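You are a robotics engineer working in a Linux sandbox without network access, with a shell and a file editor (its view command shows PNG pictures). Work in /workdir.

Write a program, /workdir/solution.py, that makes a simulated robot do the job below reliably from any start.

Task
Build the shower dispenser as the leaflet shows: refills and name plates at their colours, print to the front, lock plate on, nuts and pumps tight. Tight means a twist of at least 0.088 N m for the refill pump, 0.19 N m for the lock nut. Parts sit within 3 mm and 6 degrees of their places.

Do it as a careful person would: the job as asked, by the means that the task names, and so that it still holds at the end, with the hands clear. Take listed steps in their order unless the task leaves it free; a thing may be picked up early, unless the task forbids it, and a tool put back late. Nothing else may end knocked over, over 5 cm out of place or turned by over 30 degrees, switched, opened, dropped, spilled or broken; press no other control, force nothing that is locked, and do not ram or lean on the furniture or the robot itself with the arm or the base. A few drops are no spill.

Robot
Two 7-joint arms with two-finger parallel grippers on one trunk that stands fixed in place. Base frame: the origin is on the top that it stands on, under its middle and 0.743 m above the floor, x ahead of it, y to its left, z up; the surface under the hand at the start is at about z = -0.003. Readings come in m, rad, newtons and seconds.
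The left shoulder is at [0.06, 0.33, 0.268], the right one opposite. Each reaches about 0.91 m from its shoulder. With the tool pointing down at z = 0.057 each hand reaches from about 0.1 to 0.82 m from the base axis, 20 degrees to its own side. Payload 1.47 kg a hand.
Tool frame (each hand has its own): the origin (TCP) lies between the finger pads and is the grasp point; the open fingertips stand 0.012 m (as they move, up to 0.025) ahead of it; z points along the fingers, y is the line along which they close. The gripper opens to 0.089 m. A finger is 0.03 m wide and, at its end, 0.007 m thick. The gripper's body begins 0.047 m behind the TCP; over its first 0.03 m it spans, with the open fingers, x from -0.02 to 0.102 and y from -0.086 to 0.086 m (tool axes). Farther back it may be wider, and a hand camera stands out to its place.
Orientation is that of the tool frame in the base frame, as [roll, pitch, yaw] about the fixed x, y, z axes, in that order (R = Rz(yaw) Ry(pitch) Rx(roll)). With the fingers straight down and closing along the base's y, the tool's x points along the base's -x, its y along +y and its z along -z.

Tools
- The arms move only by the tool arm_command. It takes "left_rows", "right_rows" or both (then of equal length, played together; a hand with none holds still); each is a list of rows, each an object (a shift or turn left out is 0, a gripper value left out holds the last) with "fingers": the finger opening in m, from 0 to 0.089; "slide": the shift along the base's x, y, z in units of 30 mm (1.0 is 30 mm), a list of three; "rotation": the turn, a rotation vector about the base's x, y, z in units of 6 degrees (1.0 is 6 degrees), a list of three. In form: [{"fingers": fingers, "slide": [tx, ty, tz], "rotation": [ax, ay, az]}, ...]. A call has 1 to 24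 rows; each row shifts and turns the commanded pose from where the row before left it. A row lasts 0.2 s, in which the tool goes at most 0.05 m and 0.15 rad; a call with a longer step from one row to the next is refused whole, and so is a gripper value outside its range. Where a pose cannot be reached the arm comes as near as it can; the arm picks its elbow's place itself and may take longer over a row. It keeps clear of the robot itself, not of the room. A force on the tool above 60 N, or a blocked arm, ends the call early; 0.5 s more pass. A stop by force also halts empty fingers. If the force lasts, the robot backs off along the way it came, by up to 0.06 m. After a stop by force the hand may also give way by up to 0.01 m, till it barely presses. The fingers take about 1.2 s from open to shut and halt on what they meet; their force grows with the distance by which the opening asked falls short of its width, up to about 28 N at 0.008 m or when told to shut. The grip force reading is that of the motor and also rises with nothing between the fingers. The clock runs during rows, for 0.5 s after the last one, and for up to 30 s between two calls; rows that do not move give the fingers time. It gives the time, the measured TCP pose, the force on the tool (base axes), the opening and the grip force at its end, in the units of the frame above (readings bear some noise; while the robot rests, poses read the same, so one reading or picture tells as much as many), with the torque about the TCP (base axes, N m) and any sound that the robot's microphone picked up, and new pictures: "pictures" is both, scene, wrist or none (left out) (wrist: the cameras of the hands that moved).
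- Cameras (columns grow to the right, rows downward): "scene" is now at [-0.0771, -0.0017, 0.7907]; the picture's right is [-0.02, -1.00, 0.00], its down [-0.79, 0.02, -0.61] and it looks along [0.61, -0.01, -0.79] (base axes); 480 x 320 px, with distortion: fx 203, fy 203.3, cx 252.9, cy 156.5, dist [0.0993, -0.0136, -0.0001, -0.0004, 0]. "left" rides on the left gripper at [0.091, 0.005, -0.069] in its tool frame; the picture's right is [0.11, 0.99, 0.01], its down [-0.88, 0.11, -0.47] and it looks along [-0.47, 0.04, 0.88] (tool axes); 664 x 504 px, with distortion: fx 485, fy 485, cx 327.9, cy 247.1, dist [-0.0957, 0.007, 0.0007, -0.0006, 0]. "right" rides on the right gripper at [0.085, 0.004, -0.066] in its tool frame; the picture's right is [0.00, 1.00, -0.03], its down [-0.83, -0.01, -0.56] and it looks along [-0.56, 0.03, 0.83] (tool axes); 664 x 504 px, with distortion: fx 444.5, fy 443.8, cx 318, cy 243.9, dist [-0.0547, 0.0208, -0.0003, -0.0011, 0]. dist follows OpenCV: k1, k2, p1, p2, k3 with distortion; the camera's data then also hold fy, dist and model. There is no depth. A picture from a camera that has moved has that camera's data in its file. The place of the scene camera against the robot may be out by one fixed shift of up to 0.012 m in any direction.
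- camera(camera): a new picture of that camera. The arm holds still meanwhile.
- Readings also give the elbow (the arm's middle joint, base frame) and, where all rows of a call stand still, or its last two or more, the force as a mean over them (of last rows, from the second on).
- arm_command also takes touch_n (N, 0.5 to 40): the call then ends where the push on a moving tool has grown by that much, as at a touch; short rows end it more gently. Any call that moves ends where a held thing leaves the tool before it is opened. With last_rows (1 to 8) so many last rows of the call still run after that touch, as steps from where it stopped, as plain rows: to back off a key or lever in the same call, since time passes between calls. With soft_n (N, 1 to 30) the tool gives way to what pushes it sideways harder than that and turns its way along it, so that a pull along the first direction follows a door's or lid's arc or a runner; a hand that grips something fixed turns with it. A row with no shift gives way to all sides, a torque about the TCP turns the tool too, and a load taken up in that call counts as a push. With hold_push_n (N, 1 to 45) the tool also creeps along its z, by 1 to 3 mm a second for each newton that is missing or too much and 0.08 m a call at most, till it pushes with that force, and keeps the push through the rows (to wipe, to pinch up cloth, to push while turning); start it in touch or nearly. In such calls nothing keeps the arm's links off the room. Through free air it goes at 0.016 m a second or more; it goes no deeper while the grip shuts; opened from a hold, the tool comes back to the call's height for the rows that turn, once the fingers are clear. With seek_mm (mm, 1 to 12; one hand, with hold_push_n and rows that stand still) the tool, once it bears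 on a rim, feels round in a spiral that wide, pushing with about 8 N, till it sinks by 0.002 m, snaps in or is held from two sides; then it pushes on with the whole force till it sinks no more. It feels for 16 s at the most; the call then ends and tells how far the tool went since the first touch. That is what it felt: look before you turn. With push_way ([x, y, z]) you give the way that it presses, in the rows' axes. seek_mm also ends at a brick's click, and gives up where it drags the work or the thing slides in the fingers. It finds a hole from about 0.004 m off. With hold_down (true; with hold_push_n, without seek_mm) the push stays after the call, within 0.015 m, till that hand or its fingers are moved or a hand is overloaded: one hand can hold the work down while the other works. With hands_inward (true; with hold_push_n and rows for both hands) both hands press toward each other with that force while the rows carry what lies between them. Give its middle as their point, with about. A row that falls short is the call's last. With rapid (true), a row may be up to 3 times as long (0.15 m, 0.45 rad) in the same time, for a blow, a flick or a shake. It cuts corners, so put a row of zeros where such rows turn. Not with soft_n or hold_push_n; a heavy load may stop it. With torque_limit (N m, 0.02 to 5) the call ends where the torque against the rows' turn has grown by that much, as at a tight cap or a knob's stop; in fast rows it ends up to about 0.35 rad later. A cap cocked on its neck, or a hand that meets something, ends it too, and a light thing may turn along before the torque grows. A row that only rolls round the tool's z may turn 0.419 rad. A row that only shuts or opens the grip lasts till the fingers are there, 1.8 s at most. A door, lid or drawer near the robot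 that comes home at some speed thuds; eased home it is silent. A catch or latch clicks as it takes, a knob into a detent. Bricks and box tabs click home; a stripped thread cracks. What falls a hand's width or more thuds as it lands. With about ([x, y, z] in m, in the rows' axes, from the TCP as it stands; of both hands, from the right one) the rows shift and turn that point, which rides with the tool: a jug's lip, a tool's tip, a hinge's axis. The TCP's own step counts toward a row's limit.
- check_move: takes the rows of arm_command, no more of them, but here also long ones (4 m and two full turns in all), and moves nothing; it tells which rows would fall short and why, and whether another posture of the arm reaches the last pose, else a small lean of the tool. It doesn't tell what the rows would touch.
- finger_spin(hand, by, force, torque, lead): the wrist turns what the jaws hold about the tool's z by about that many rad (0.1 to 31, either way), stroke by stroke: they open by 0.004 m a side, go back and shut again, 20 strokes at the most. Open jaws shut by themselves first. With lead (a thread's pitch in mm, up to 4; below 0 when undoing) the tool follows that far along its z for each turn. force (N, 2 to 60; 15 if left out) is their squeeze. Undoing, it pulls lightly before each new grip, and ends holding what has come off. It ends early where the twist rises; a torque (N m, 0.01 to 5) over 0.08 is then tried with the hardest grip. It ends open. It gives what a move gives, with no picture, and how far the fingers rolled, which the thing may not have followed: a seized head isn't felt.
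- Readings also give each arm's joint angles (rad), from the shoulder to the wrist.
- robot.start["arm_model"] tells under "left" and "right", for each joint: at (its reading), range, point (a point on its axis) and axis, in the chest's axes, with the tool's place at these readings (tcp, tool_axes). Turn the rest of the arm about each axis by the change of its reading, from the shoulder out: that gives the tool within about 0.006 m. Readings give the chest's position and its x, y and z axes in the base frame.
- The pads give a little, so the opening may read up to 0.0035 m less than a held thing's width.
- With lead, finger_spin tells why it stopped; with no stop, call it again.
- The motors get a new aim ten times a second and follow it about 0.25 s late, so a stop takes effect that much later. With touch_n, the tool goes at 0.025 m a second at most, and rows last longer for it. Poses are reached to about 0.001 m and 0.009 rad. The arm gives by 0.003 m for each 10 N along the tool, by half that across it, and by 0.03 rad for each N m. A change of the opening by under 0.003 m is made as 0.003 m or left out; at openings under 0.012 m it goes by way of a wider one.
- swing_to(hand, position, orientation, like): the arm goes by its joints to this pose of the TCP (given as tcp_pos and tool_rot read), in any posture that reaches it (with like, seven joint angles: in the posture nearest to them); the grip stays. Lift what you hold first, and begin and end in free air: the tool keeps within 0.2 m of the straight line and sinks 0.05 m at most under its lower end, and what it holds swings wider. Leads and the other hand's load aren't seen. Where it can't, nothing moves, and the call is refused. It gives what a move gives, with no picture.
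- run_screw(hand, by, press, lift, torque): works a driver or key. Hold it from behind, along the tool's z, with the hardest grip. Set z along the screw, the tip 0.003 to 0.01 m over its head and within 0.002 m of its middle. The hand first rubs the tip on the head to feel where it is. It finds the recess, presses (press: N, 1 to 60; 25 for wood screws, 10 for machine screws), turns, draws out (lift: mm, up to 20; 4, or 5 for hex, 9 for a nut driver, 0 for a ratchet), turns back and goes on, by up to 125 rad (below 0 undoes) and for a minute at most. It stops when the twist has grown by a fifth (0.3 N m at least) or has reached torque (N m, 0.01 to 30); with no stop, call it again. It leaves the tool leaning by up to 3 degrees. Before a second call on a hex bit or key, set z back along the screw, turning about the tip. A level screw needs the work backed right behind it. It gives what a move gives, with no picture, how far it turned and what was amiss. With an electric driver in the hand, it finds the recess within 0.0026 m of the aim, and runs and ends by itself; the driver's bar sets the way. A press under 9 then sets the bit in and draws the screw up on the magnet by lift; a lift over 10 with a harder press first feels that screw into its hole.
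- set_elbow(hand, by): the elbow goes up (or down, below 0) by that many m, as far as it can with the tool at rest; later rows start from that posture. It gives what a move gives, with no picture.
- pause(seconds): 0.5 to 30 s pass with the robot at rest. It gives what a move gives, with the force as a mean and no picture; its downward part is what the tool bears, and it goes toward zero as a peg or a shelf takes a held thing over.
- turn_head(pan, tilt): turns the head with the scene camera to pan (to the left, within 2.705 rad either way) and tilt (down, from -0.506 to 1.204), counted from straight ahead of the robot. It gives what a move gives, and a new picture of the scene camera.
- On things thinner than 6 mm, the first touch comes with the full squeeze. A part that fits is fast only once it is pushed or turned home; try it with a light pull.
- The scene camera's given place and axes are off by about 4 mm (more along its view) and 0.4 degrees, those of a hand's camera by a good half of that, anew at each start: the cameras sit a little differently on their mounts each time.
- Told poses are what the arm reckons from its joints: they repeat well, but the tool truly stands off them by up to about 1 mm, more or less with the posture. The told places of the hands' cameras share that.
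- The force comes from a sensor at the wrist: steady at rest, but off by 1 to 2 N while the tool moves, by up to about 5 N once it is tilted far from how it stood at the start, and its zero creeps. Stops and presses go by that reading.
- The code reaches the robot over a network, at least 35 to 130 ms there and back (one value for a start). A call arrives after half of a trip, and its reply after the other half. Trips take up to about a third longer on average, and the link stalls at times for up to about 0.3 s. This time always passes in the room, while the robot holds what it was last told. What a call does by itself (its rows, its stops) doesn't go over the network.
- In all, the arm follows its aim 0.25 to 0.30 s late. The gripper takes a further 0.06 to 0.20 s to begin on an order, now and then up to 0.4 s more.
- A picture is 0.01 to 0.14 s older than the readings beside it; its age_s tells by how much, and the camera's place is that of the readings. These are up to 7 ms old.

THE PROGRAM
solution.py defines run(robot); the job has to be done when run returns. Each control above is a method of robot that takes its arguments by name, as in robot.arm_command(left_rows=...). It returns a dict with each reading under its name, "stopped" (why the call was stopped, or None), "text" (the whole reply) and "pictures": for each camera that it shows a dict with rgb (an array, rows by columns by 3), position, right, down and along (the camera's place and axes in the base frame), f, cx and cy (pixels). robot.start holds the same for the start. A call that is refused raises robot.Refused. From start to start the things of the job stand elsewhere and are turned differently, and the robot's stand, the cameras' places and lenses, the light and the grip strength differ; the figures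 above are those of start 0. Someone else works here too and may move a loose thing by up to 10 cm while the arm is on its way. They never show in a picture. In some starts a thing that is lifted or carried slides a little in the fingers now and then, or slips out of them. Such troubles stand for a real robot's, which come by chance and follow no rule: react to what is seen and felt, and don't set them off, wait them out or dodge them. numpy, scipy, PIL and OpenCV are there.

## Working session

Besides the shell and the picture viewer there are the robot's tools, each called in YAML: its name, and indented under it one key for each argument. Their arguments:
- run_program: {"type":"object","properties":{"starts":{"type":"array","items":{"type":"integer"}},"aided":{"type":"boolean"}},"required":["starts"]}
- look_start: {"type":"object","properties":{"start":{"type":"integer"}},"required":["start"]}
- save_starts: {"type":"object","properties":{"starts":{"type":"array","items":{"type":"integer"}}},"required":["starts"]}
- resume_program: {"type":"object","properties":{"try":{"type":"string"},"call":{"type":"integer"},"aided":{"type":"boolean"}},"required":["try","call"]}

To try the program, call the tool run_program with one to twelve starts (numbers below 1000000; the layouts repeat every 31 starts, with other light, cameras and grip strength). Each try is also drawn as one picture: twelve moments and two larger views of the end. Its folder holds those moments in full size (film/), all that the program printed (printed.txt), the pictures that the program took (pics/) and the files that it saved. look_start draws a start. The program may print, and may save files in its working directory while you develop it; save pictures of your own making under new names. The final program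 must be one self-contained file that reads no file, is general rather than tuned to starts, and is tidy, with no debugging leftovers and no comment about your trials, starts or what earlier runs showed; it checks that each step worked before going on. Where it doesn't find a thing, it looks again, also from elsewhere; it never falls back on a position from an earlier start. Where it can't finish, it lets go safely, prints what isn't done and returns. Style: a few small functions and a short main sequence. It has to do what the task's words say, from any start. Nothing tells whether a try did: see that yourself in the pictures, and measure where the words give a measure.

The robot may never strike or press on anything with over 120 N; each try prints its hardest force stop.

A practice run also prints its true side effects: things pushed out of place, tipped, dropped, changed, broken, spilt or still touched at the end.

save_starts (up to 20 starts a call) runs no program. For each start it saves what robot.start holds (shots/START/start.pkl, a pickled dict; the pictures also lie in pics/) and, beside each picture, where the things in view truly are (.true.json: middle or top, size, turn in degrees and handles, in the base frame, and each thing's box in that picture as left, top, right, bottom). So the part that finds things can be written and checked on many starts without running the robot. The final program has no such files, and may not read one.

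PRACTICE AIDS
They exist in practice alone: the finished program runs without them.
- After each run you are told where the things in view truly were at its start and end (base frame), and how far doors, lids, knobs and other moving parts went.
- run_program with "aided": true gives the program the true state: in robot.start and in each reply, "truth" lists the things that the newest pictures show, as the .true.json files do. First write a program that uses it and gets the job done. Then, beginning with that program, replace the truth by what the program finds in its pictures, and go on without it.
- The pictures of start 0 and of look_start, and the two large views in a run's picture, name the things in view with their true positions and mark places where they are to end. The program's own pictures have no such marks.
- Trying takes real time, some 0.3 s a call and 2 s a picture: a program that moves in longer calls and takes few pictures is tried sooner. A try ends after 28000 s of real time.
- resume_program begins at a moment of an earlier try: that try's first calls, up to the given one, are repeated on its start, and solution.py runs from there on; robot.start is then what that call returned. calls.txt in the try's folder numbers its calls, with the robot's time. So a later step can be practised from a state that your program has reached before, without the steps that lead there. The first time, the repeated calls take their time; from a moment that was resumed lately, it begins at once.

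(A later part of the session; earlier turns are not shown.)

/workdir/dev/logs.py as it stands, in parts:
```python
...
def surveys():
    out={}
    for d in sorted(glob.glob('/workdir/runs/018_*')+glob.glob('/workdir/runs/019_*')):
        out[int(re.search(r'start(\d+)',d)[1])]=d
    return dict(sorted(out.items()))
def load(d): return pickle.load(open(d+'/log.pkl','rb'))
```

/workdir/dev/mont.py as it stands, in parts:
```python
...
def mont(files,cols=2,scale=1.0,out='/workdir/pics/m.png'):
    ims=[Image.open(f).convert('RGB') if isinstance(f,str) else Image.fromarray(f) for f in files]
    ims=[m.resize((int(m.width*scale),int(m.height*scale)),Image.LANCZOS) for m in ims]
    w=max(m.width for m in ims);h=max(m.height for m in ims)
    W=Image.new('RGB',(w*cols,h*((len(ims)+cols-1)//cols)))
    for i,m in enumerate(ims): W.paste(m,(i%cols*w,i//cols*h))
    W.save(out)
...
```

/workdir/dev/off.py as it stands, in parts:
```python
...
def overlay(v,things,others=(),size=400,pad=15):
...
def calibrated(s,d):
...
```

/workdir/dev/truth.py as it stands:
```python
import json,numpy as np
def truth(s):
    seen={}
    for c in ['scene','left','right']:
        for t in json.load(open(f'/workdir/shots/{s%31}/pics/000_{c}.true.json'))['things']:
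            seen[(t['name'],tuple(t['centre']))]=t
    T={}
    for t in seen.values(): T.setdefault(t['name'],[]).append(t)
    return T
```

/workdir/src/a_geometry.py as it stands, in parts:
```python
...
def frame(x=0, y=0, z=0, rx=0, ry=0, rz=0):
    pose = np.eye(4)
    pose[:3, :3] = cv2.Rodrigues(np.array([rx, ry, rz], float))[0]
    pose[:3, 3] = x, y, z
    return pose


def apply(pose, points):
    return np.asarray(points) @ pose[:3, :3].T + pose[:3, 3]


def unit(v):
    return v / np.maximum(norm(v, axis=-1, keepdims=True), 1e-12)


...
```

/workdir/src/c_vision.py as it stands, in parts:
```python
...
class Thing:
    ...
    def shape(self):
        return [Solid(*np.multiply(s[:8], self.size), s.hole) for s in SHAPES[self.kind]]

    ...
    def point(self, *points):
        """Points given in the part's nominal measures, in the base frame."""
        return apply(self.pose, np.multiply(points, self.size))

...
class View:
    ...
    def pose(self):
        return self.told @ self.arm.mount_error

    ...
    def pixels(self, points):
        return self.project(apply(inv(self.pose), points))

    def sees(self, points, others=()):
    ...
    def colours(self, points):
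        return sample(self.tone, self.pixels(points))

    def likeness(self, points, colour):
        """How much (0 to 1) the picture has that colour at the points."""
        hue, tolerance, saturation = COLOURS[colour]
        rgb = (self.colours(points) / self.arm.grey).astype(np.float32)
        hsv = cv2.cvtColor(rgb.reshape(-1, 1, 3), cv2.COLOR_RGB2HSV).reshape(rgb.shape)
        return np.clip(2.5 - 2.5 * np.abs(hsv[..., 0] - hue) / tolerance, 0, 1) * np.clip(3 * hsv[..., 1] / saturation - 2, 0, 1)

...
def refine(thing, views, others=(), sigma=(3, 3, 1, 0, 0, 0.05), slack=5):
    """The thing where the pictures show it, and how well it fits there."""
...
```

View /workdir/pics/m.png

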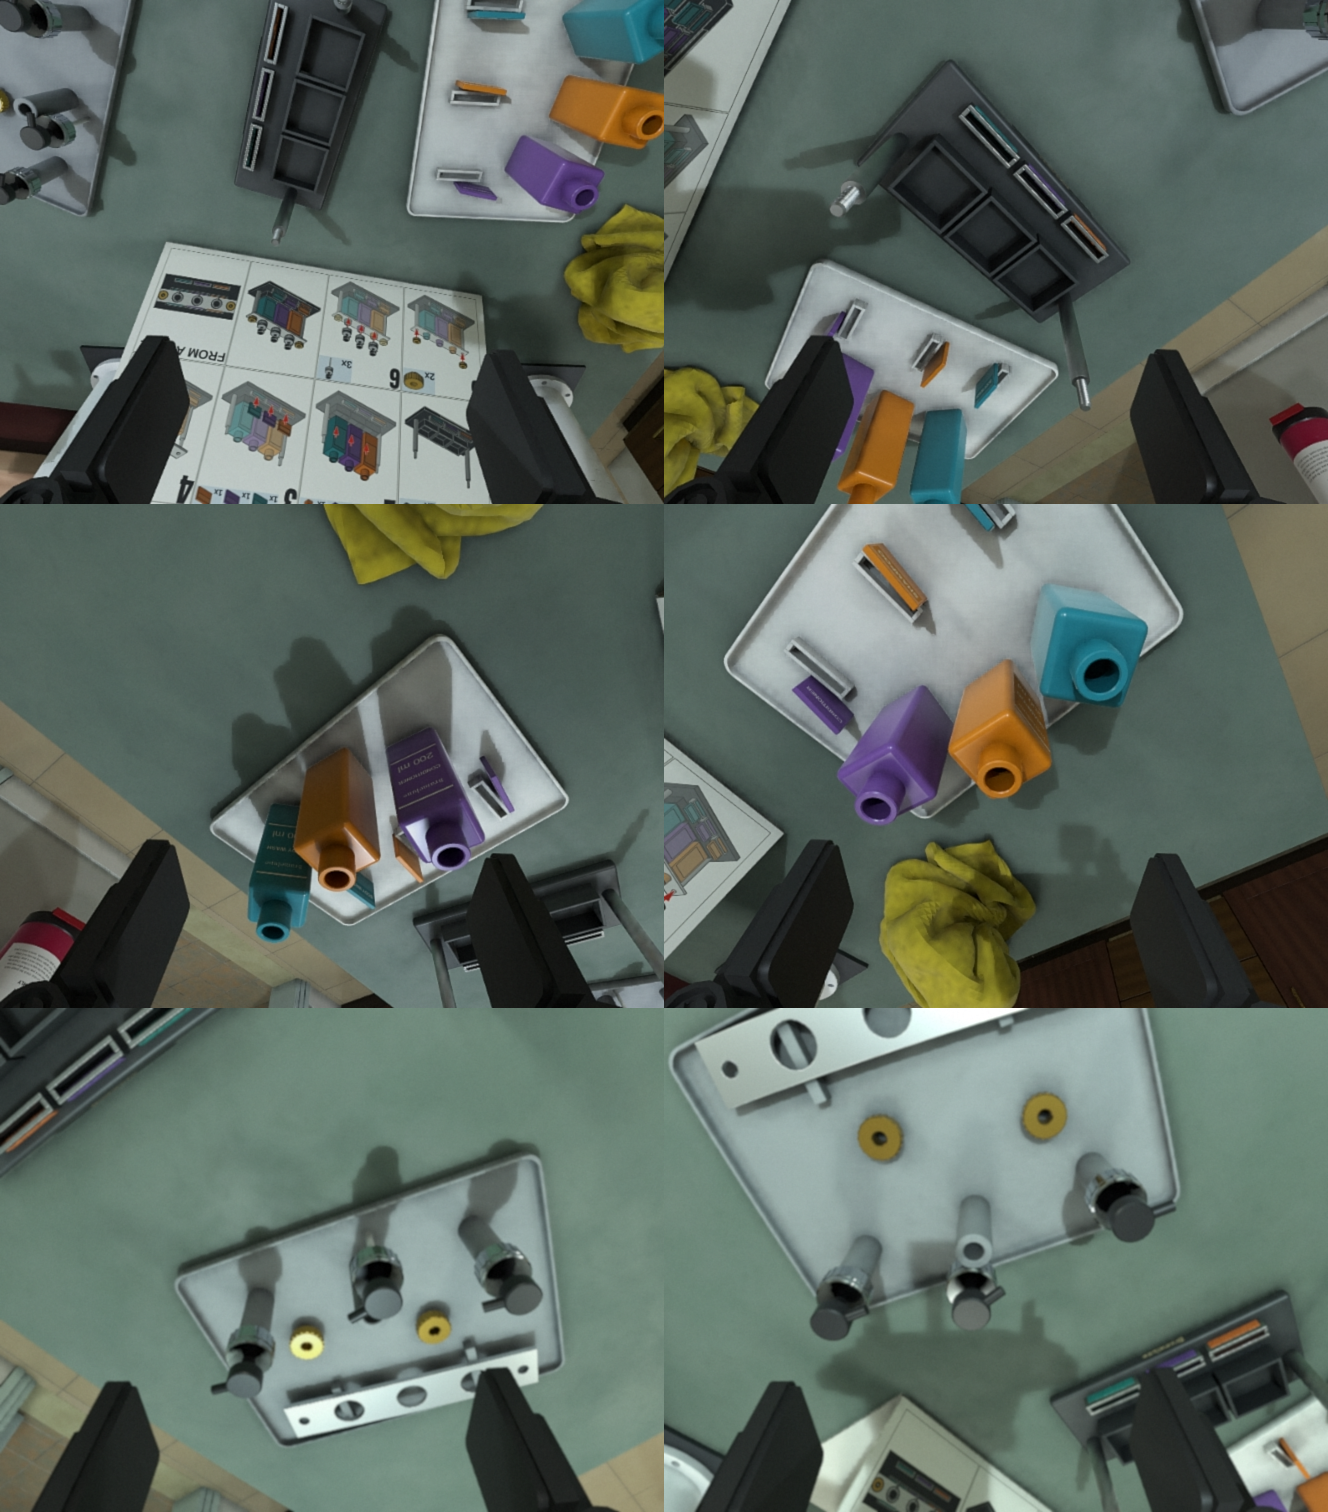

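```bash
cd /workdir/dev && cat > t8.py <<'E'
from off import *
ims=[]
for s,d in list(surveys().items())[:14:2]:
    V,T,st=calibrated(s,d);W=V[7:14]
    parts=[refine(t,W,[u for u in T if u is not t and u.kind=='refill'])[0] for t in T if t.colour]
    for t in sorted(parts,key=lambda t:(t.kind,t.colour)):
        b=t.shape[0]
        g=np.moveaxis(np.mgrid[-b.hx:b.hx:.33,-b.hy:0:1e3,b.z1:0:-.33][:,:,0],0,-1).transpose(1,0,2)
        P=apply(t.pose,g)
        def q(v):
            e=apply(inv(t.pose),v.pose[:3,3])-[0,0,b.z1/2];return -e[1]/norm(e)**2*v.sees(P[::9,::9].reshape(-1,3),[u for u in parts if u is not t]).mean()
        v=max(W,key=q);im=v.colours(P).astype(np.uint8)
        ims.append(cv2.resize(im,(130,170 if t.kind=='refill' else 95)))
mont(ims,12)
E
python3 t8.py
```

```text
(no output)
```

View /workdir/pics/m.png

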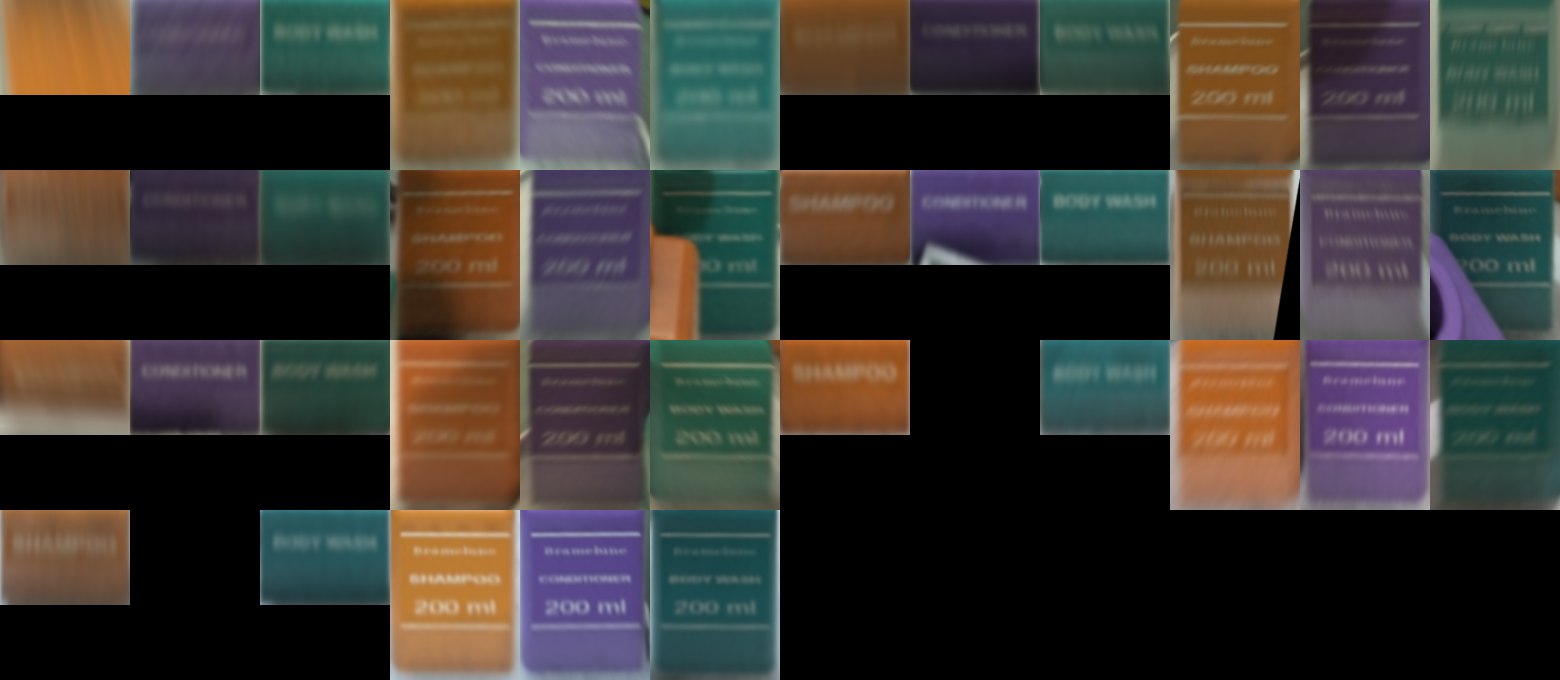

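```bash
cd /workdir/dev && cat > t9.py <<'E'
from off import *
from collections import defaultdict
ROWS={'refill':(31,42.3,58.5,84.6),'name plate':(20.6,)}
def lettering(thing,view,others):
    rows=[thing.point(*product(range(-13,14),[-SHAPES[thing.kind][0].hy],np.add(ROWS[thing.kind],dz))) for dz in (-5,0,5)]
    seen=np.all([view.sees(p,others) for p in rows],0)
    res=norm(view.pixels(rows[2])-view.pixels(rows[0]),axis=1).mean()
    e=unit(view.pose[:3,3]-rows[1].mean(0))@-thing.pose[:3,1]
    res=e*view.lens['f']/norm(view.pose[:3,3]-rows[1].mean(0))
    if seen.mean()<.4 or e<0: return None
    a,b,c=(np.log(view.colours(p[seen])+10).mean(1) for p in rows)
    return res,np.mean(np.clip(b-np.maximum(a,c),0,.2))
R=defaultdict(list)
for s,d in surveys().items():
    V,T,st=calibrated(s,d);W=V[:14]
    parts=[refine(t,V[7:14],[u for u in T if u is not t and u.kind=='refill'])[0] for t in T if t.colour]
    for t in parts:
        for k in range(0,4,1 if t.kind=='refill' else 2):
            for i,v in enumerate(W):
                r=lettering(t.at(t.pose@frame(rz=k*pi/2)),v,[u for u in parts if u is not t]+[st])
                if r: R[t.kind,k==0].append((*r,s,i))
    sc=np.array([[max(np.mean(v.likeness(p,c)*v.sees(p,[st])) for v in V[:7]) for c in TAGS] for x in BAYS for p in [st.point(*product(range(x-15,x+16,5),[-59.6],[17.5,19,20.5]))]])
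    print(s,np.diag(sc),(sc-np.diag(np.diag(sc))).max())
for k in R:
    a=np.array(R[k])
    for lo,hi in ((0,.3),(.3,.5),(.5,.7),(.7,.9),(.9,9)):
        b=a[(a[:,0]>=lo)&(a[:,0]<hi)]
        if len(b): print(k,lo,len(b),np.percentile(b[:,1],[0,5,50,95,100])*100)
E
python3 t9.py; python3 -c "
import pickle;M=pickle.load(open('/workdir/shots/0/start.pkl','rb'))['arm_model'];print(M['left'])"
```

```text
1 [0.9  0.03 0.03] 0.0
2 [1. 1. 1.] 0.0
3 [1. 1. 1.] 0.0
4 [1.   0.87 0.99] 0.0
6 [0.8  0.85 1.  ] 0.0
9 [1. 1. 1.] 0.0
11 [1. 1. 1.] 0.0
13 [1. 1. 1.] 0.0
17 [1. 1. 1.] 0.0
18 [1. 1. 1.] 0.0
20 [1. 1. 1.] 0.0
21 [1. 1. 1.] 0.0
26 [1. 1. 1.] 0.0
27 [1. 1. 1.] 0.0
('refill', True) 0 48 [ 0.01  0.15  0.7   7.9  13.88]
('refill', True) 0.3 63 [ 0.    0.98 14.13 19.07 19.36]
('refill', True) 0.5 33 [ 0.    0.   18.46 19.6  19.82]
('refill', True) 0.7 19 [ 0.02 15.22 19.14 19.93 19.98]
('refill', True) 0.9 5 [17.18 17.31 18.72 19.06 19.09]
('refill', False) 0 190 [0.   0.02 0.1  0.45 1.41]
('refill', False) 0.3 127 [0.   0.02 0.13 0.36 0.53]
('refill', False) 0.5 120 [0.02 0.03 0.15 0.38 0.51]
('refill', False) 0.7 65 [0.01 0.06 0.17 0.45 0.64]
('refill', False) 0.9 26 [0.03 0.03 0.12 0.43 0.82]
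('name plate', True) 0 124 [0.   0.   0.1  2.63 8.37]
('name plate', True) 0.3 52 [ 0.    1.   14.78 20.   20.  ]
('name plate', True) 0.5 33 [ 0.    7.43 18.91 20.   20.  ]
('name plate', True) 0.7 20 [ 6.33 12.13 19.73 20.   20.  ]
('name plate', True) 0.9 3 [19.26 19.33 20.   20.   20.  ]
('name plate', False) 0 122 [0.   0.   0.16 0.97 1.66]
('name plate', False) 0.3 58 [0.   0.   0.   0.37 0.66]
('name plate', False) 0.5 38 [0.   0.   0.02 0.84 2.  ]
('name plate', False) 0.7 20 [0.   0.   0.09 0.57 0.78]
('name plate', False) 0.9 1 [0.01 0.01 0.01 0.01 0.01]
{'at': [0.76934, -0.40247, -0.16825, 2.12721, -0.06528, 1.41354, -2.5145], 'range': [[-3.05433, 3.05433], [-2.02458, 2.05949], [-3.05433, 3.05433], [-0.05236, 3.15905], [-3.05433, 3.05433], [-1.65806, 3.10669], [-3.05433, 3.05433]], 'point': [[0.06, 0.33, 0.0], [0.06, 0.33, 0.0], [-0.0225, 0.4098, 0.2696], [0.0179, 0.383, 0.2899], [0.3051, 0.1822, 0.3122], [0.3051, 0.1822, 0.3122], [0.3666, 0.1378, 0.2151]], 'axis': [[0.0, 0.0, -1.0], [0.6956, 0.7184, 0.0], [0.2814, -0.2725, -0.9201], [0.5752, 0.8154, -0.0656], [-0.8009, 0.5776, 0.1579], [0.5848, 0.8112, -0.0012], [0.0018, 0.0003, 1.0]], 'slides': [False, False, False, False, False, False, False], 'tcp': [0.3663, 0.1377, 0.0653], 'tool_axes': [[-1.0, -0.0025, 0.0018], [-0.0025, 1.0, -0.0003], [-0.0018, -0.0003, -1.0]]}
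```

```bash
cd /workdir/dev && cat >> t9.py <<'E'
for k in R:
    if k[1]: print(k,[np.round(r,2) for r in R[k] if r[0]>.4 and r[1]<.04])
V,T,st=calibrated(1,surveys()[1]);print(V[0].arm.grey,V[20].arm.grey)
mont([overlay(v,[st],size=500) for v in V[3:7]]+[overlay(v,[t for t in T if t.colour],size=500) for v in V[10:12]],3)
E
python3 t9.py | tail -3
```

```text
('refill', True) [array([0.52, 0.  , 2.  , 3.  ]), array([0.48, 0.  , 2.  , 2.  ]), array([0.72, 0.  , 2.  , 3.  ]), array([0.55, 0.  , 2.  , 4.  ]), array([ 0.49,  0.  ,  2.  , 11.  ]), array([ 0.55,  0.03,  4.  , 11.  ]), array([0.59, 0.  , 6.  , 0.  ])]
('name plate', True) [array([0.66, 0.  , 1.  , 3.  ]), array([0.41, 0.01, 2.  , 5.  ]), array([0.56, 0.  , 6.  , 5.  ]), array([ 0.46,  0.02, 26.  ,  4.  ])]
[0.93 1.07 0.99] [0.92 1.02 1.06]
```

View /workdir/pics/m.png

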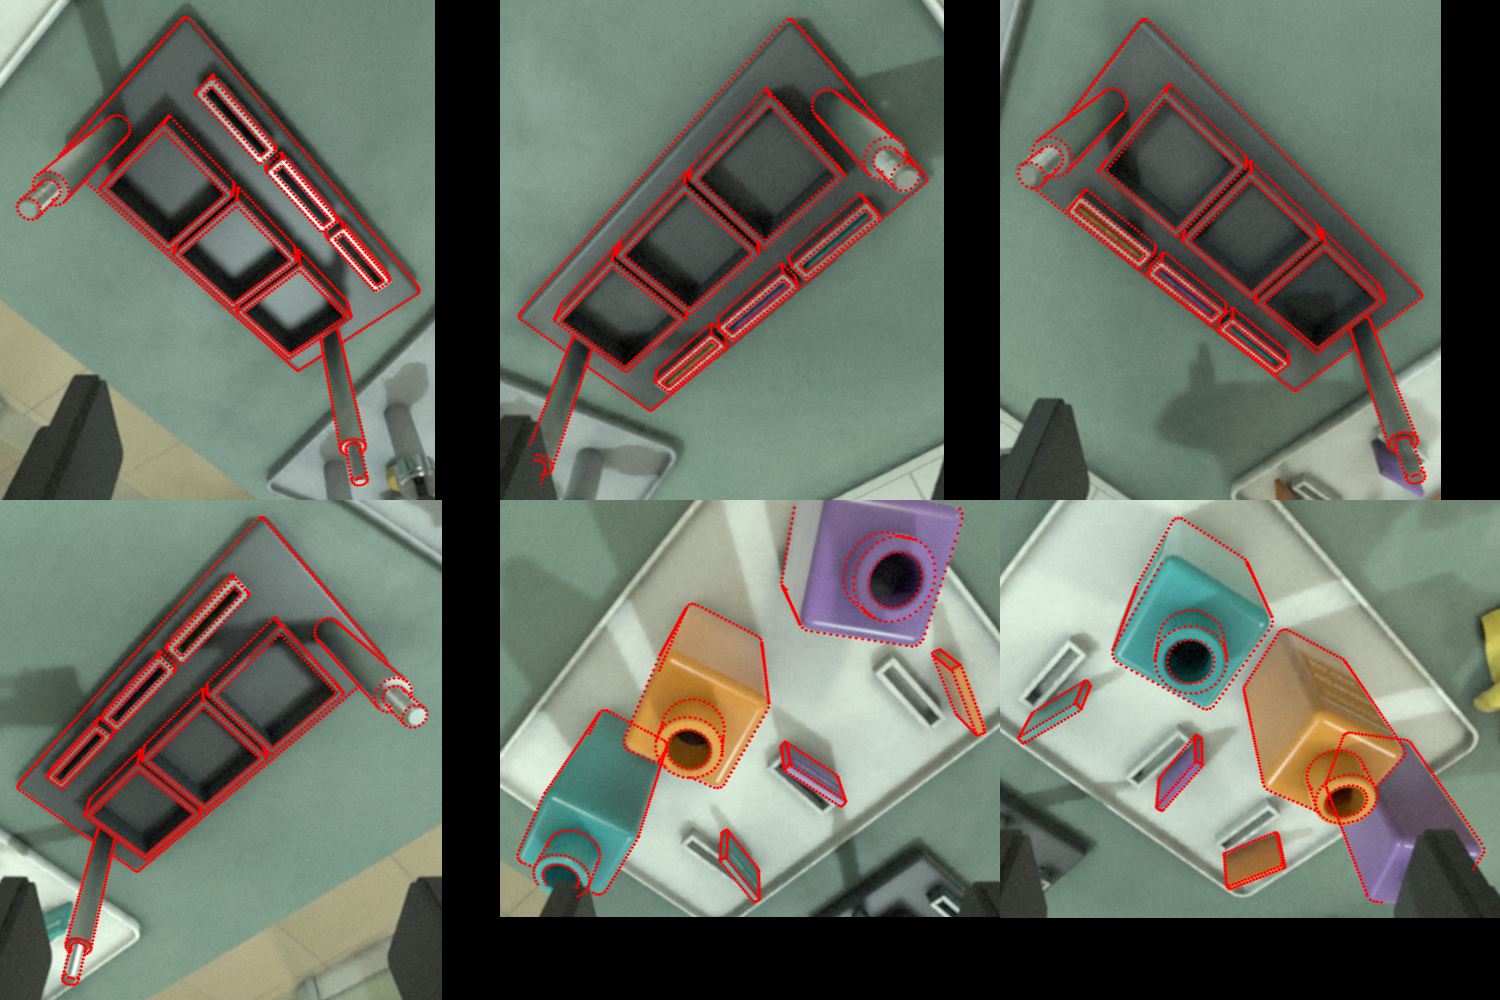

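```bash
cd /workdir/runs && for d in 008 009 010; do echo "=== $d"; sed -n '/^def run/,$p' ${d}_start0/solution.py | cut -c1-200; done; cut -c1-210 009_start0/printed.txt | head -40
```

```text
=== 008
def run(robot):
    b=Bot(robot)
    b.move('left',[0.42,0.36,0.3],D(-150))
    h='right'
    b.last=robot.set_elbow(hand=h,by=0.2); b.show(h); print(b.last['right_joint angles'])
    for k,(x,y,yaw) in ((-1,(.4526,-.269,56.3)),(0,(.5388,-.3015,-57.5)),(1,(.3748,-.2952,3.4))):
        b.move(h,[x,y,0.2],D(yaw),fingers=0.07)
        b.z(h,0.001+0.092)
        b.grip(h,0.0)
        b.z(h,0.26)
        b.pic(h,'refill' if k==-1 else '')
        b.move(h,S(56*k,0,260),SY)
        b.move(h,S(56*k,0,38+92))
        b.pic(h)
        b.move(h,S(56*k,0,10+92),touch_n=4,step=0.004,tag='insert')
        b.move(h,b.cmd[h][0],tag='zero')
        b.grip(h,0.06)
        b.z(h,0.2)
    for k,(x,y,yaw) in ((0,(.475,-.1842,89.3)),(-1,(.5285,-.1905,-88.8)),(1,(.3677,-.1921,-91))):
        b.move(h,[x,y,0.2],D(yaw-90),fingers=0.06)
        b.z(h,0.001+0.017+tip(.043))
        b.grip(h,0.0)
        b.z(h,0.2)
        b.pic(h,'r plate' if k==0 else '')
        b.move(h,S(56*k,-75,200),SY-np.pi/2)
        b.move(h,S(56*k,-75,90))
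        b.move(h,S(56*k,-53.2,29+17+23.5))
        b.pic(h)
        b.move(h,S(56*k,-53.2,11+17+23.5),touch_n=4,step=0.002,tag='insert')
        b.grip(h,0.047)
        b.z(h,0.08)
        b.move(h,S(56*k,-80,120))
        b.z(h,0.2)
    b.pic(h,' ')
=== 009
def run(robot):
    b=Bot(robot);h='right'
    print(robot.start.keys())
    b.show=lambda h,tag='':None
    p0=b.cmd[h][0].copy()
    for ax in (0,1):
        for d in (0,.3,.6,.9,1.2,1.5,1.8,1.5,1.2,.9,.6,.3,0,-.3,-.6,0):
            p=p0.copy();p[ax]+=d/1000
            b.move(h,p);print(ax,d,np.round((b.pose(h)[0]-p0)*1000,1),b.last[h+'_tool_rot'])
    del b.show
    b.move(h,S(1.0,-54.5,11+17+23.5),touch_n=3,step=0.002,tag='insert')
    b.last=robot.arm_command(right_rows=[{}]*2,hold_push_n=5,seek_mm=3);b.show(h,'seek')
    b.pic(h,'r plate');b.pic(h,'stand')
=== 010
def run(robot):
    b=Bot(robot);h='left'
    b.move('right',[0.42,-0.35,0.3],D(120))
    b.move(h,[.5326,.3306,.15],D(-12.6),fingers=0.06)
    b.z(h,0.006+tip(.039))
    b.grip(h,0)
    b.z(h,0.2)
    b.pic(h,'lock plate')
    b.move(h,S(0,0,200),SY)
    b.move(h,S(0,0,140+18))
    b.pic(h)
    b.move(h,S(0,0,108+18),touch_n=3,step=0.003,tag='insert')
    if b.pose(h)[0][2]>0.131:
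        b.last=robot.arm_command(left_rows=[{}]*2,hold_push_n=5,seek_mm=3);b.show(h,'seek');b.cmd[h]=b.pose(h)
    b.grip(h,0.06)
    b.z(h,0.2)
    b.pic(h,'lock plate')
    b.move(h,[.5532,.2647,.2],D(-20),fingers=0.04)
    b.z(h,0.001+0.002+tip(.026))
    b.grip(h,0)
    b.z(h,0.2)
    b.pic(h,'nut')
    b.move(h,S(-97.4,0,200),D(0))
    b.move(h,S(-97.4,0,137+27))
    b.pic(h)
    b.move(h,S(-97.4,0,120+27),touch_n=3,step=0.002,tag='insert')
    b.pic(h,'nut')
    for i in range(3):
        b.last=robot.finger_spin(hand=h,by=6.28,lead=1.25,torque=0.25);b.show(h,'spin')
        b.pic(h,'nut')
dict_keys(['stopped', 'text', 'clock', 'left_tcp_pos', 'left_tool_rot', 'left_force', 'left_ft_torque', 'left_width', 'left_gripper_force', 'left_joint angles', 'left_elbow', 'right_tcp_pos', 'right_tool_rot', 
0 0 [0.  0.  0.4] [3.14, 0.002, 2.946]
0 0.3 [0.  0.  0.3] [3.14, 0.002, 2.946]
0 0.6 [0.  0.  0.3] [3.14, 0.002, 2.946]
0 0.9 [1.  0.  0.2] [3.14, 0.002, 2.946]
0 1.2 [0.8 0.1 0.2] [3.14, 0.002, 2.946]
0 1.5 [0.8 0.1 0.2] [3.14, 0.002, 2.946]
0 1.8 [2.2 0.1 1.6] [3.14, 0.002, 2.946]
0 1.5 [2.  0.1 1.4] [3.14, 0.002, 2.946]
0 1.2 [0.9 0.  1.4] [3.14, 0.002, 2.946]
0 0.9 [1.  0.  1.4] [3.14, 0.002, 2.946]
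0 0.6 [ 1.  -0.1  1.4] [3.14, 0.002, 2.946]
0 0.3 [-0.3  0.1  1.1] [3.14, 0.002, 2.946]
0 0 [-0.1  0.1  1.2] [3.14, 0.002, 2.946]
0 -0.3 [-0.2  0.1  1.1] [3.14, 0.002, 2.946]
0 -0.6 [-1.3  0.1  1.3] [3.14, 0.002, 2.946]
0 0 [0.  0.2 1.2] [3.14, 0.002, 2.946]
1 0 [-0.2  0.3  1.1] [3.14, 0.002, 2.946]
1 0.3 [-0.1  0.3  1.1] [3.14, 0.002, 2.946]
1 0.6 [-0.1  1.2  1. ] [3.14, 0.002, 2.946]
1 0.9 [-0.1  1.   0.9] [3.14, 0.002, 2.946]
1 1.2 [-0.1  1.   0.9] [3.14, 0.002, 2.946]
1 1.5 [-0.1  1.1  0.9] [3.14, 0.002, 2.946]
1 1.8 [-0.1  2.2  1.1] [3.14, 0.002, 2.946]
1 1.5 [-0.1  2.1  1.1] [3.14, 0.002, 2.946]
1 1.2 [-0.1  0.8  1.1] [3.14, 0.002, 2.946]
1 0.9 [-0.1  0.9  1.1] [3.14, 0.002, 2.946]
1 0.6 [-0.1  0.9  1.1] [3.14, 0.002, 2.946]
1 0.3 [-0.3  0.2  0.8] [3.14, 0.002, 2.946]
1 0 [-0.2  0.2  1. ] [3.14, 0.002, 2.946]
1 -0.3 [-0.2  0.2  1. ] [3.14, 0.002, 2.946]
1 -0.6 [-0.2  0.2  1. ] [3.14, 0.002, 2.946]
1 0 [-0.2  0.2  1. ] [3.14, 0.002, 2.946]
insert right [0.4566 0.0307 0.0628] yaw 168.8 err [ 0.6 -0.4 14.3] F [0.1, -0.2, 0.9] T [0.02, -0.02, 0.0] w 0.0432 27.6 t 108.5 stopped in row 4 (right hand): the force on the tool changed by as much as was as
seek right [0.4591 0.0304 0.0514] yaw 168.4 err [  2.5  -0.3 -11.4] F [-0.5, -0.3, 0.8] T [0.0, -0.04, 0.0] w 0.0432 27.5 t 113.8 stopped in row 2 (right hand): it sank and bears again, or is held from two side
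    {'name': 'conditioner plate', 'centre': [0.459, 0.031, 0.026], 'size': [0.043, 0.005, 0.031], 'yaw': -102.0, 'tilt': 0, 'foot_top_z': [0.01, 0.042]}
    {'name': 'dispenser stand', 'centre': [0.497, 0.023, 0.064], 'size': [0.222, 0.108, 0.134], 'yaw': -102.0, 'tilt': 0, 'foot_top_z': [-0.003, 0.13]}
```

```bash
cd /workdir/runs && for d in 013 017; do echo "=== $d"; sed -n '/^def run/,$p' ${d}_start0/solution.py | cut -c1-200; done; grep -v '^   ' 017_start0/printed.txt | cut -c1-230 | tail -22
```

```text
=== 013
def run(robot):
    b=Bot(robot);h='left'
    for i in range(1):
        b.last=robot.finger_spin(hand=h,by=25,lead=1.25,torque=0.25);b.show(h,'spin');print(b.last['stopped'])
        b.pic(h,'nut')
    b.cmd[h]=b.pose(h)
    b.z(h,0.22)
    b.pic(h,'stand')
    b.move(h,[.5417,.2071,.22],D(28),fingers=0.045)
    b.z(h,0.057+tip(.03))
    b.grip(h,0)
    b.z(h,0.17,step=0.01)
    b.z(h,0.24)
    b.pic(h,'refill pump')
    b.move(h,S(0,0,243),SY-np.pi/2+0.3)
    b.move(h,S(0,0,136+50+27.5))
    b.pic(h)
    b.move(h,S(0,0,115+27.5),touch_n=3,step=0.004,tag='insert')
    b.pic(h,'refill pump')
    for i in range(3):
        b.last=robot.finger_spin(hand=h,by=3.14,lead=2.5,torque=0.11);b.show(h,'spin');print(b.last['stopped'])
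        b.pic(h,'refill pump')
=== 017
def run(robot):
    b=Bot(robot);h='left'
    b.grip(h,0.04); b.z(h,0.24)
    b.move(h,[.4588,.2027,.24],D(-158),fingers=0.045)
    b.z(h,0.060+tip(.03))
    b.grip(h,0)
    b.z(h,0.17,step=0.01)
    b.z(h,0.245)
    b.move(h,S(-56,0,248),D(21.4))
    b.move(h,S(-56,0,136+50+30.5))
    b.move(h,S(-56,0,115+30.5),touch_n=3,step=0.004,tag='insert')
    b.pic(h,'refill pump')
    z=.1295+tip(.03)
    for k in range(6):
        stop=roll(b,h,-np.pi,rate=0.14,torque_limit=0.06)
        if stop: break
        b.grip(h,0.036)
        b.z(h,z+0.038)
        roll(b,h,np.pi)
        b.z(h,z,step=0.02)
        b.grip(h,0.028)
    b.pic(h,'refill pump')
    for i in range(25):
        roll(b,h,-0.02,rate=0.04)
        if b.last[h+'_ft_torque'][2]>0.2: break
    b.pic(h,'refill pump')
grip left [0.5205 0.0751 0.1542] yaw 20.2 err [-0.2 -0.7  0. ] F [0.1, -0.4, 0.4] T [0.0, -0.01, 0.01] w 0.0304 18.1 t 453.2  []
roll left [0.5208 0.0759 0.1528] yaw -160.0 err [ 0.1  0.1 -1.4] F [3.1, -1.5, 0.1] T [-0.03, -0.08, 0.02] w 0.0304 17.9 t 458.9  []
grip left [0.52   0.0754 0.154 ] yaw -160.0 err [-0.7 -0.4 -0.2] F [-0.1, 0.0, 0.0] T [-0.01, -0.01, 0.01] w 0.0356 0.1 t 460.5  []
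 left [0.52   0.0755 0.1917] yaw -160.1 err [-0.7 -0.3 -0.5] F [0.0, 0.0, -0.1] T [0.0, 0.02, 0.01] w 0.0356 0.0 t 461.4  []
roll left [0.5205 0.0756 0.1921] yaw 20.5 err [-0.2 -0.2 -0.1] F [-0.3, 0.0, 0.2] T [0.0, -0.04, 0.01] w 0.0356 0.0 t 463.6  []
 left [0.5204 0.0758 0.1541] yaw 20.3 err [-0.3  0.  -0.1] F [0.1, -0.1, -0.2] T [0.01, 0.01, 0.02] w 0.0356 0.2 t 464.7  []
grip left [0.5204 0.0754 0.1544] yaw 20.2 err [-0.3 -0.4  0.2] F [0.0, -0.3, 0.5] T [0.02, -0.04, 0.0] w 0.0304 17.3 t 465.9  []
roll left [0.5206 0.0755 0.1529] yaw -159.9 err [-0.1 -0.3 -1.3] F [1.4, -1.0, 0.1] T [0.0, 0.01, 0.0] w 0.0304 16.8 t 472.4  []
grip left [0.5205 0.0755 0.1547] yaw -159.9 err [-0.2 -0.3  0.5] F [-0.3, -0.4, 0.2] T [0.06, -0.03, 0.01] w 0.036 0.1 t 474.7  []
 left [0.5195 0.0751 0.192 ] yaw -160.0 err [-1.2 -0.7 -0.2] F [-0.2, -0.3, -0.4] T [0.02, -0.02, 0.0] w 0.036 0.1 t 475.6  []
roll left [0.5203 0.0752 0.1923] yaw 20.1 err [-0.4 -0.6  0.1] F [0.0, 0.4, 0.2] T [-0.07, 0.02, 0.01] w 0.036 0.0 t 477.9  []
 left [0.5203 0.0754 0.1544] yaw 19.8 err [-0.4 -0.4  0.2] F [0.1, 0.2, 0.1] T [-0.05, 0.01, 0.01] w 0.0364 0.0 t 478.9  []
grip left [0.5203 0.0752 0.1541] yaw 19.8 err [-0.4 -0.6 -0.1] F [-0.1, 0.1, 0.5] T [-0.03, 0.0, 0.01] w 0.0304 16.9 t 480.0  []
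roll left [0.5206 0.0758 0.1526] yaw -160.0 err [-0.1  0.  -1.6] F [1.5, -0.6, 0.3] T [-0.03, -0.05, 0.0] w 0.0304 16.7 t 485.2  []
grip left [0.5208 0.0752 0.1548] yaw -160.0 err [ 0.1 -0.6  0.6] F [0.1, -0.3, 0.1] T [0.03, 0.01, 0.02] w 0.036 0.0 t 486.3  []
 left [0.5208 0.076  0.1923] yaw -160.0 err [0.1 0.2 0.1] F [0.2, 0.1, 0.2] T [-0.01, 0.03, 0.0] w 0.036 0.0 t 487.3  []
roll left [0.5203 0.0756 0.192 ] yaw 20.0 err [-0.4 -0.2 -0.2] F [0.0, -0.3, 0.3] T [0.04, 0.01, 0.01] w 0.036 0.1 t 489.6  []
 left [0.5202 0.0752 0.1541] yaw 19.7 err [-0.5 -0.6 -0.1] F [-0.1, 0.0, 0.1] T [-0.01, -0.01, 0.02] w 0.036 0.1 t 490.6  []
grip left [0.5201 0.0752 0.154 ] yaw 19.7 err [-0.6 -0.6 -0.2] F [-0.1, 0.1, 0.4] T [-0.02, -0.02, 0.02] w 0.0304 17.5 t 492.1  []
roll left [0.5201 0.0759 0.1538] yaw -12.7 err [-0.6  0.1 -0.4] F [-0.3, 1.0, 0.1] T [0.05, -0.03, -0.04] w 0.0304 17.8 t 493.9 stopped in row 5 (left hand): the torque grew by the amount asked; the commanded pose is now the mea [
roll left [0.5201 0.076  0.1538] yaw -13.6 err [0.  0.1 0. ] F [0.1, 0.3, 0.3] T [0.03, 0.01, 0.07] w 0.0304 17.0 t 494.9  []
roll left [0.52   0.0761 0.1538] yaw -14.3 err [-0.1  0.2  0. ] F [-0.5, 0.3, 0.4] T [0.0, -0.02, 0.22] w 0.0304 17.4 t 495.7  []
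```

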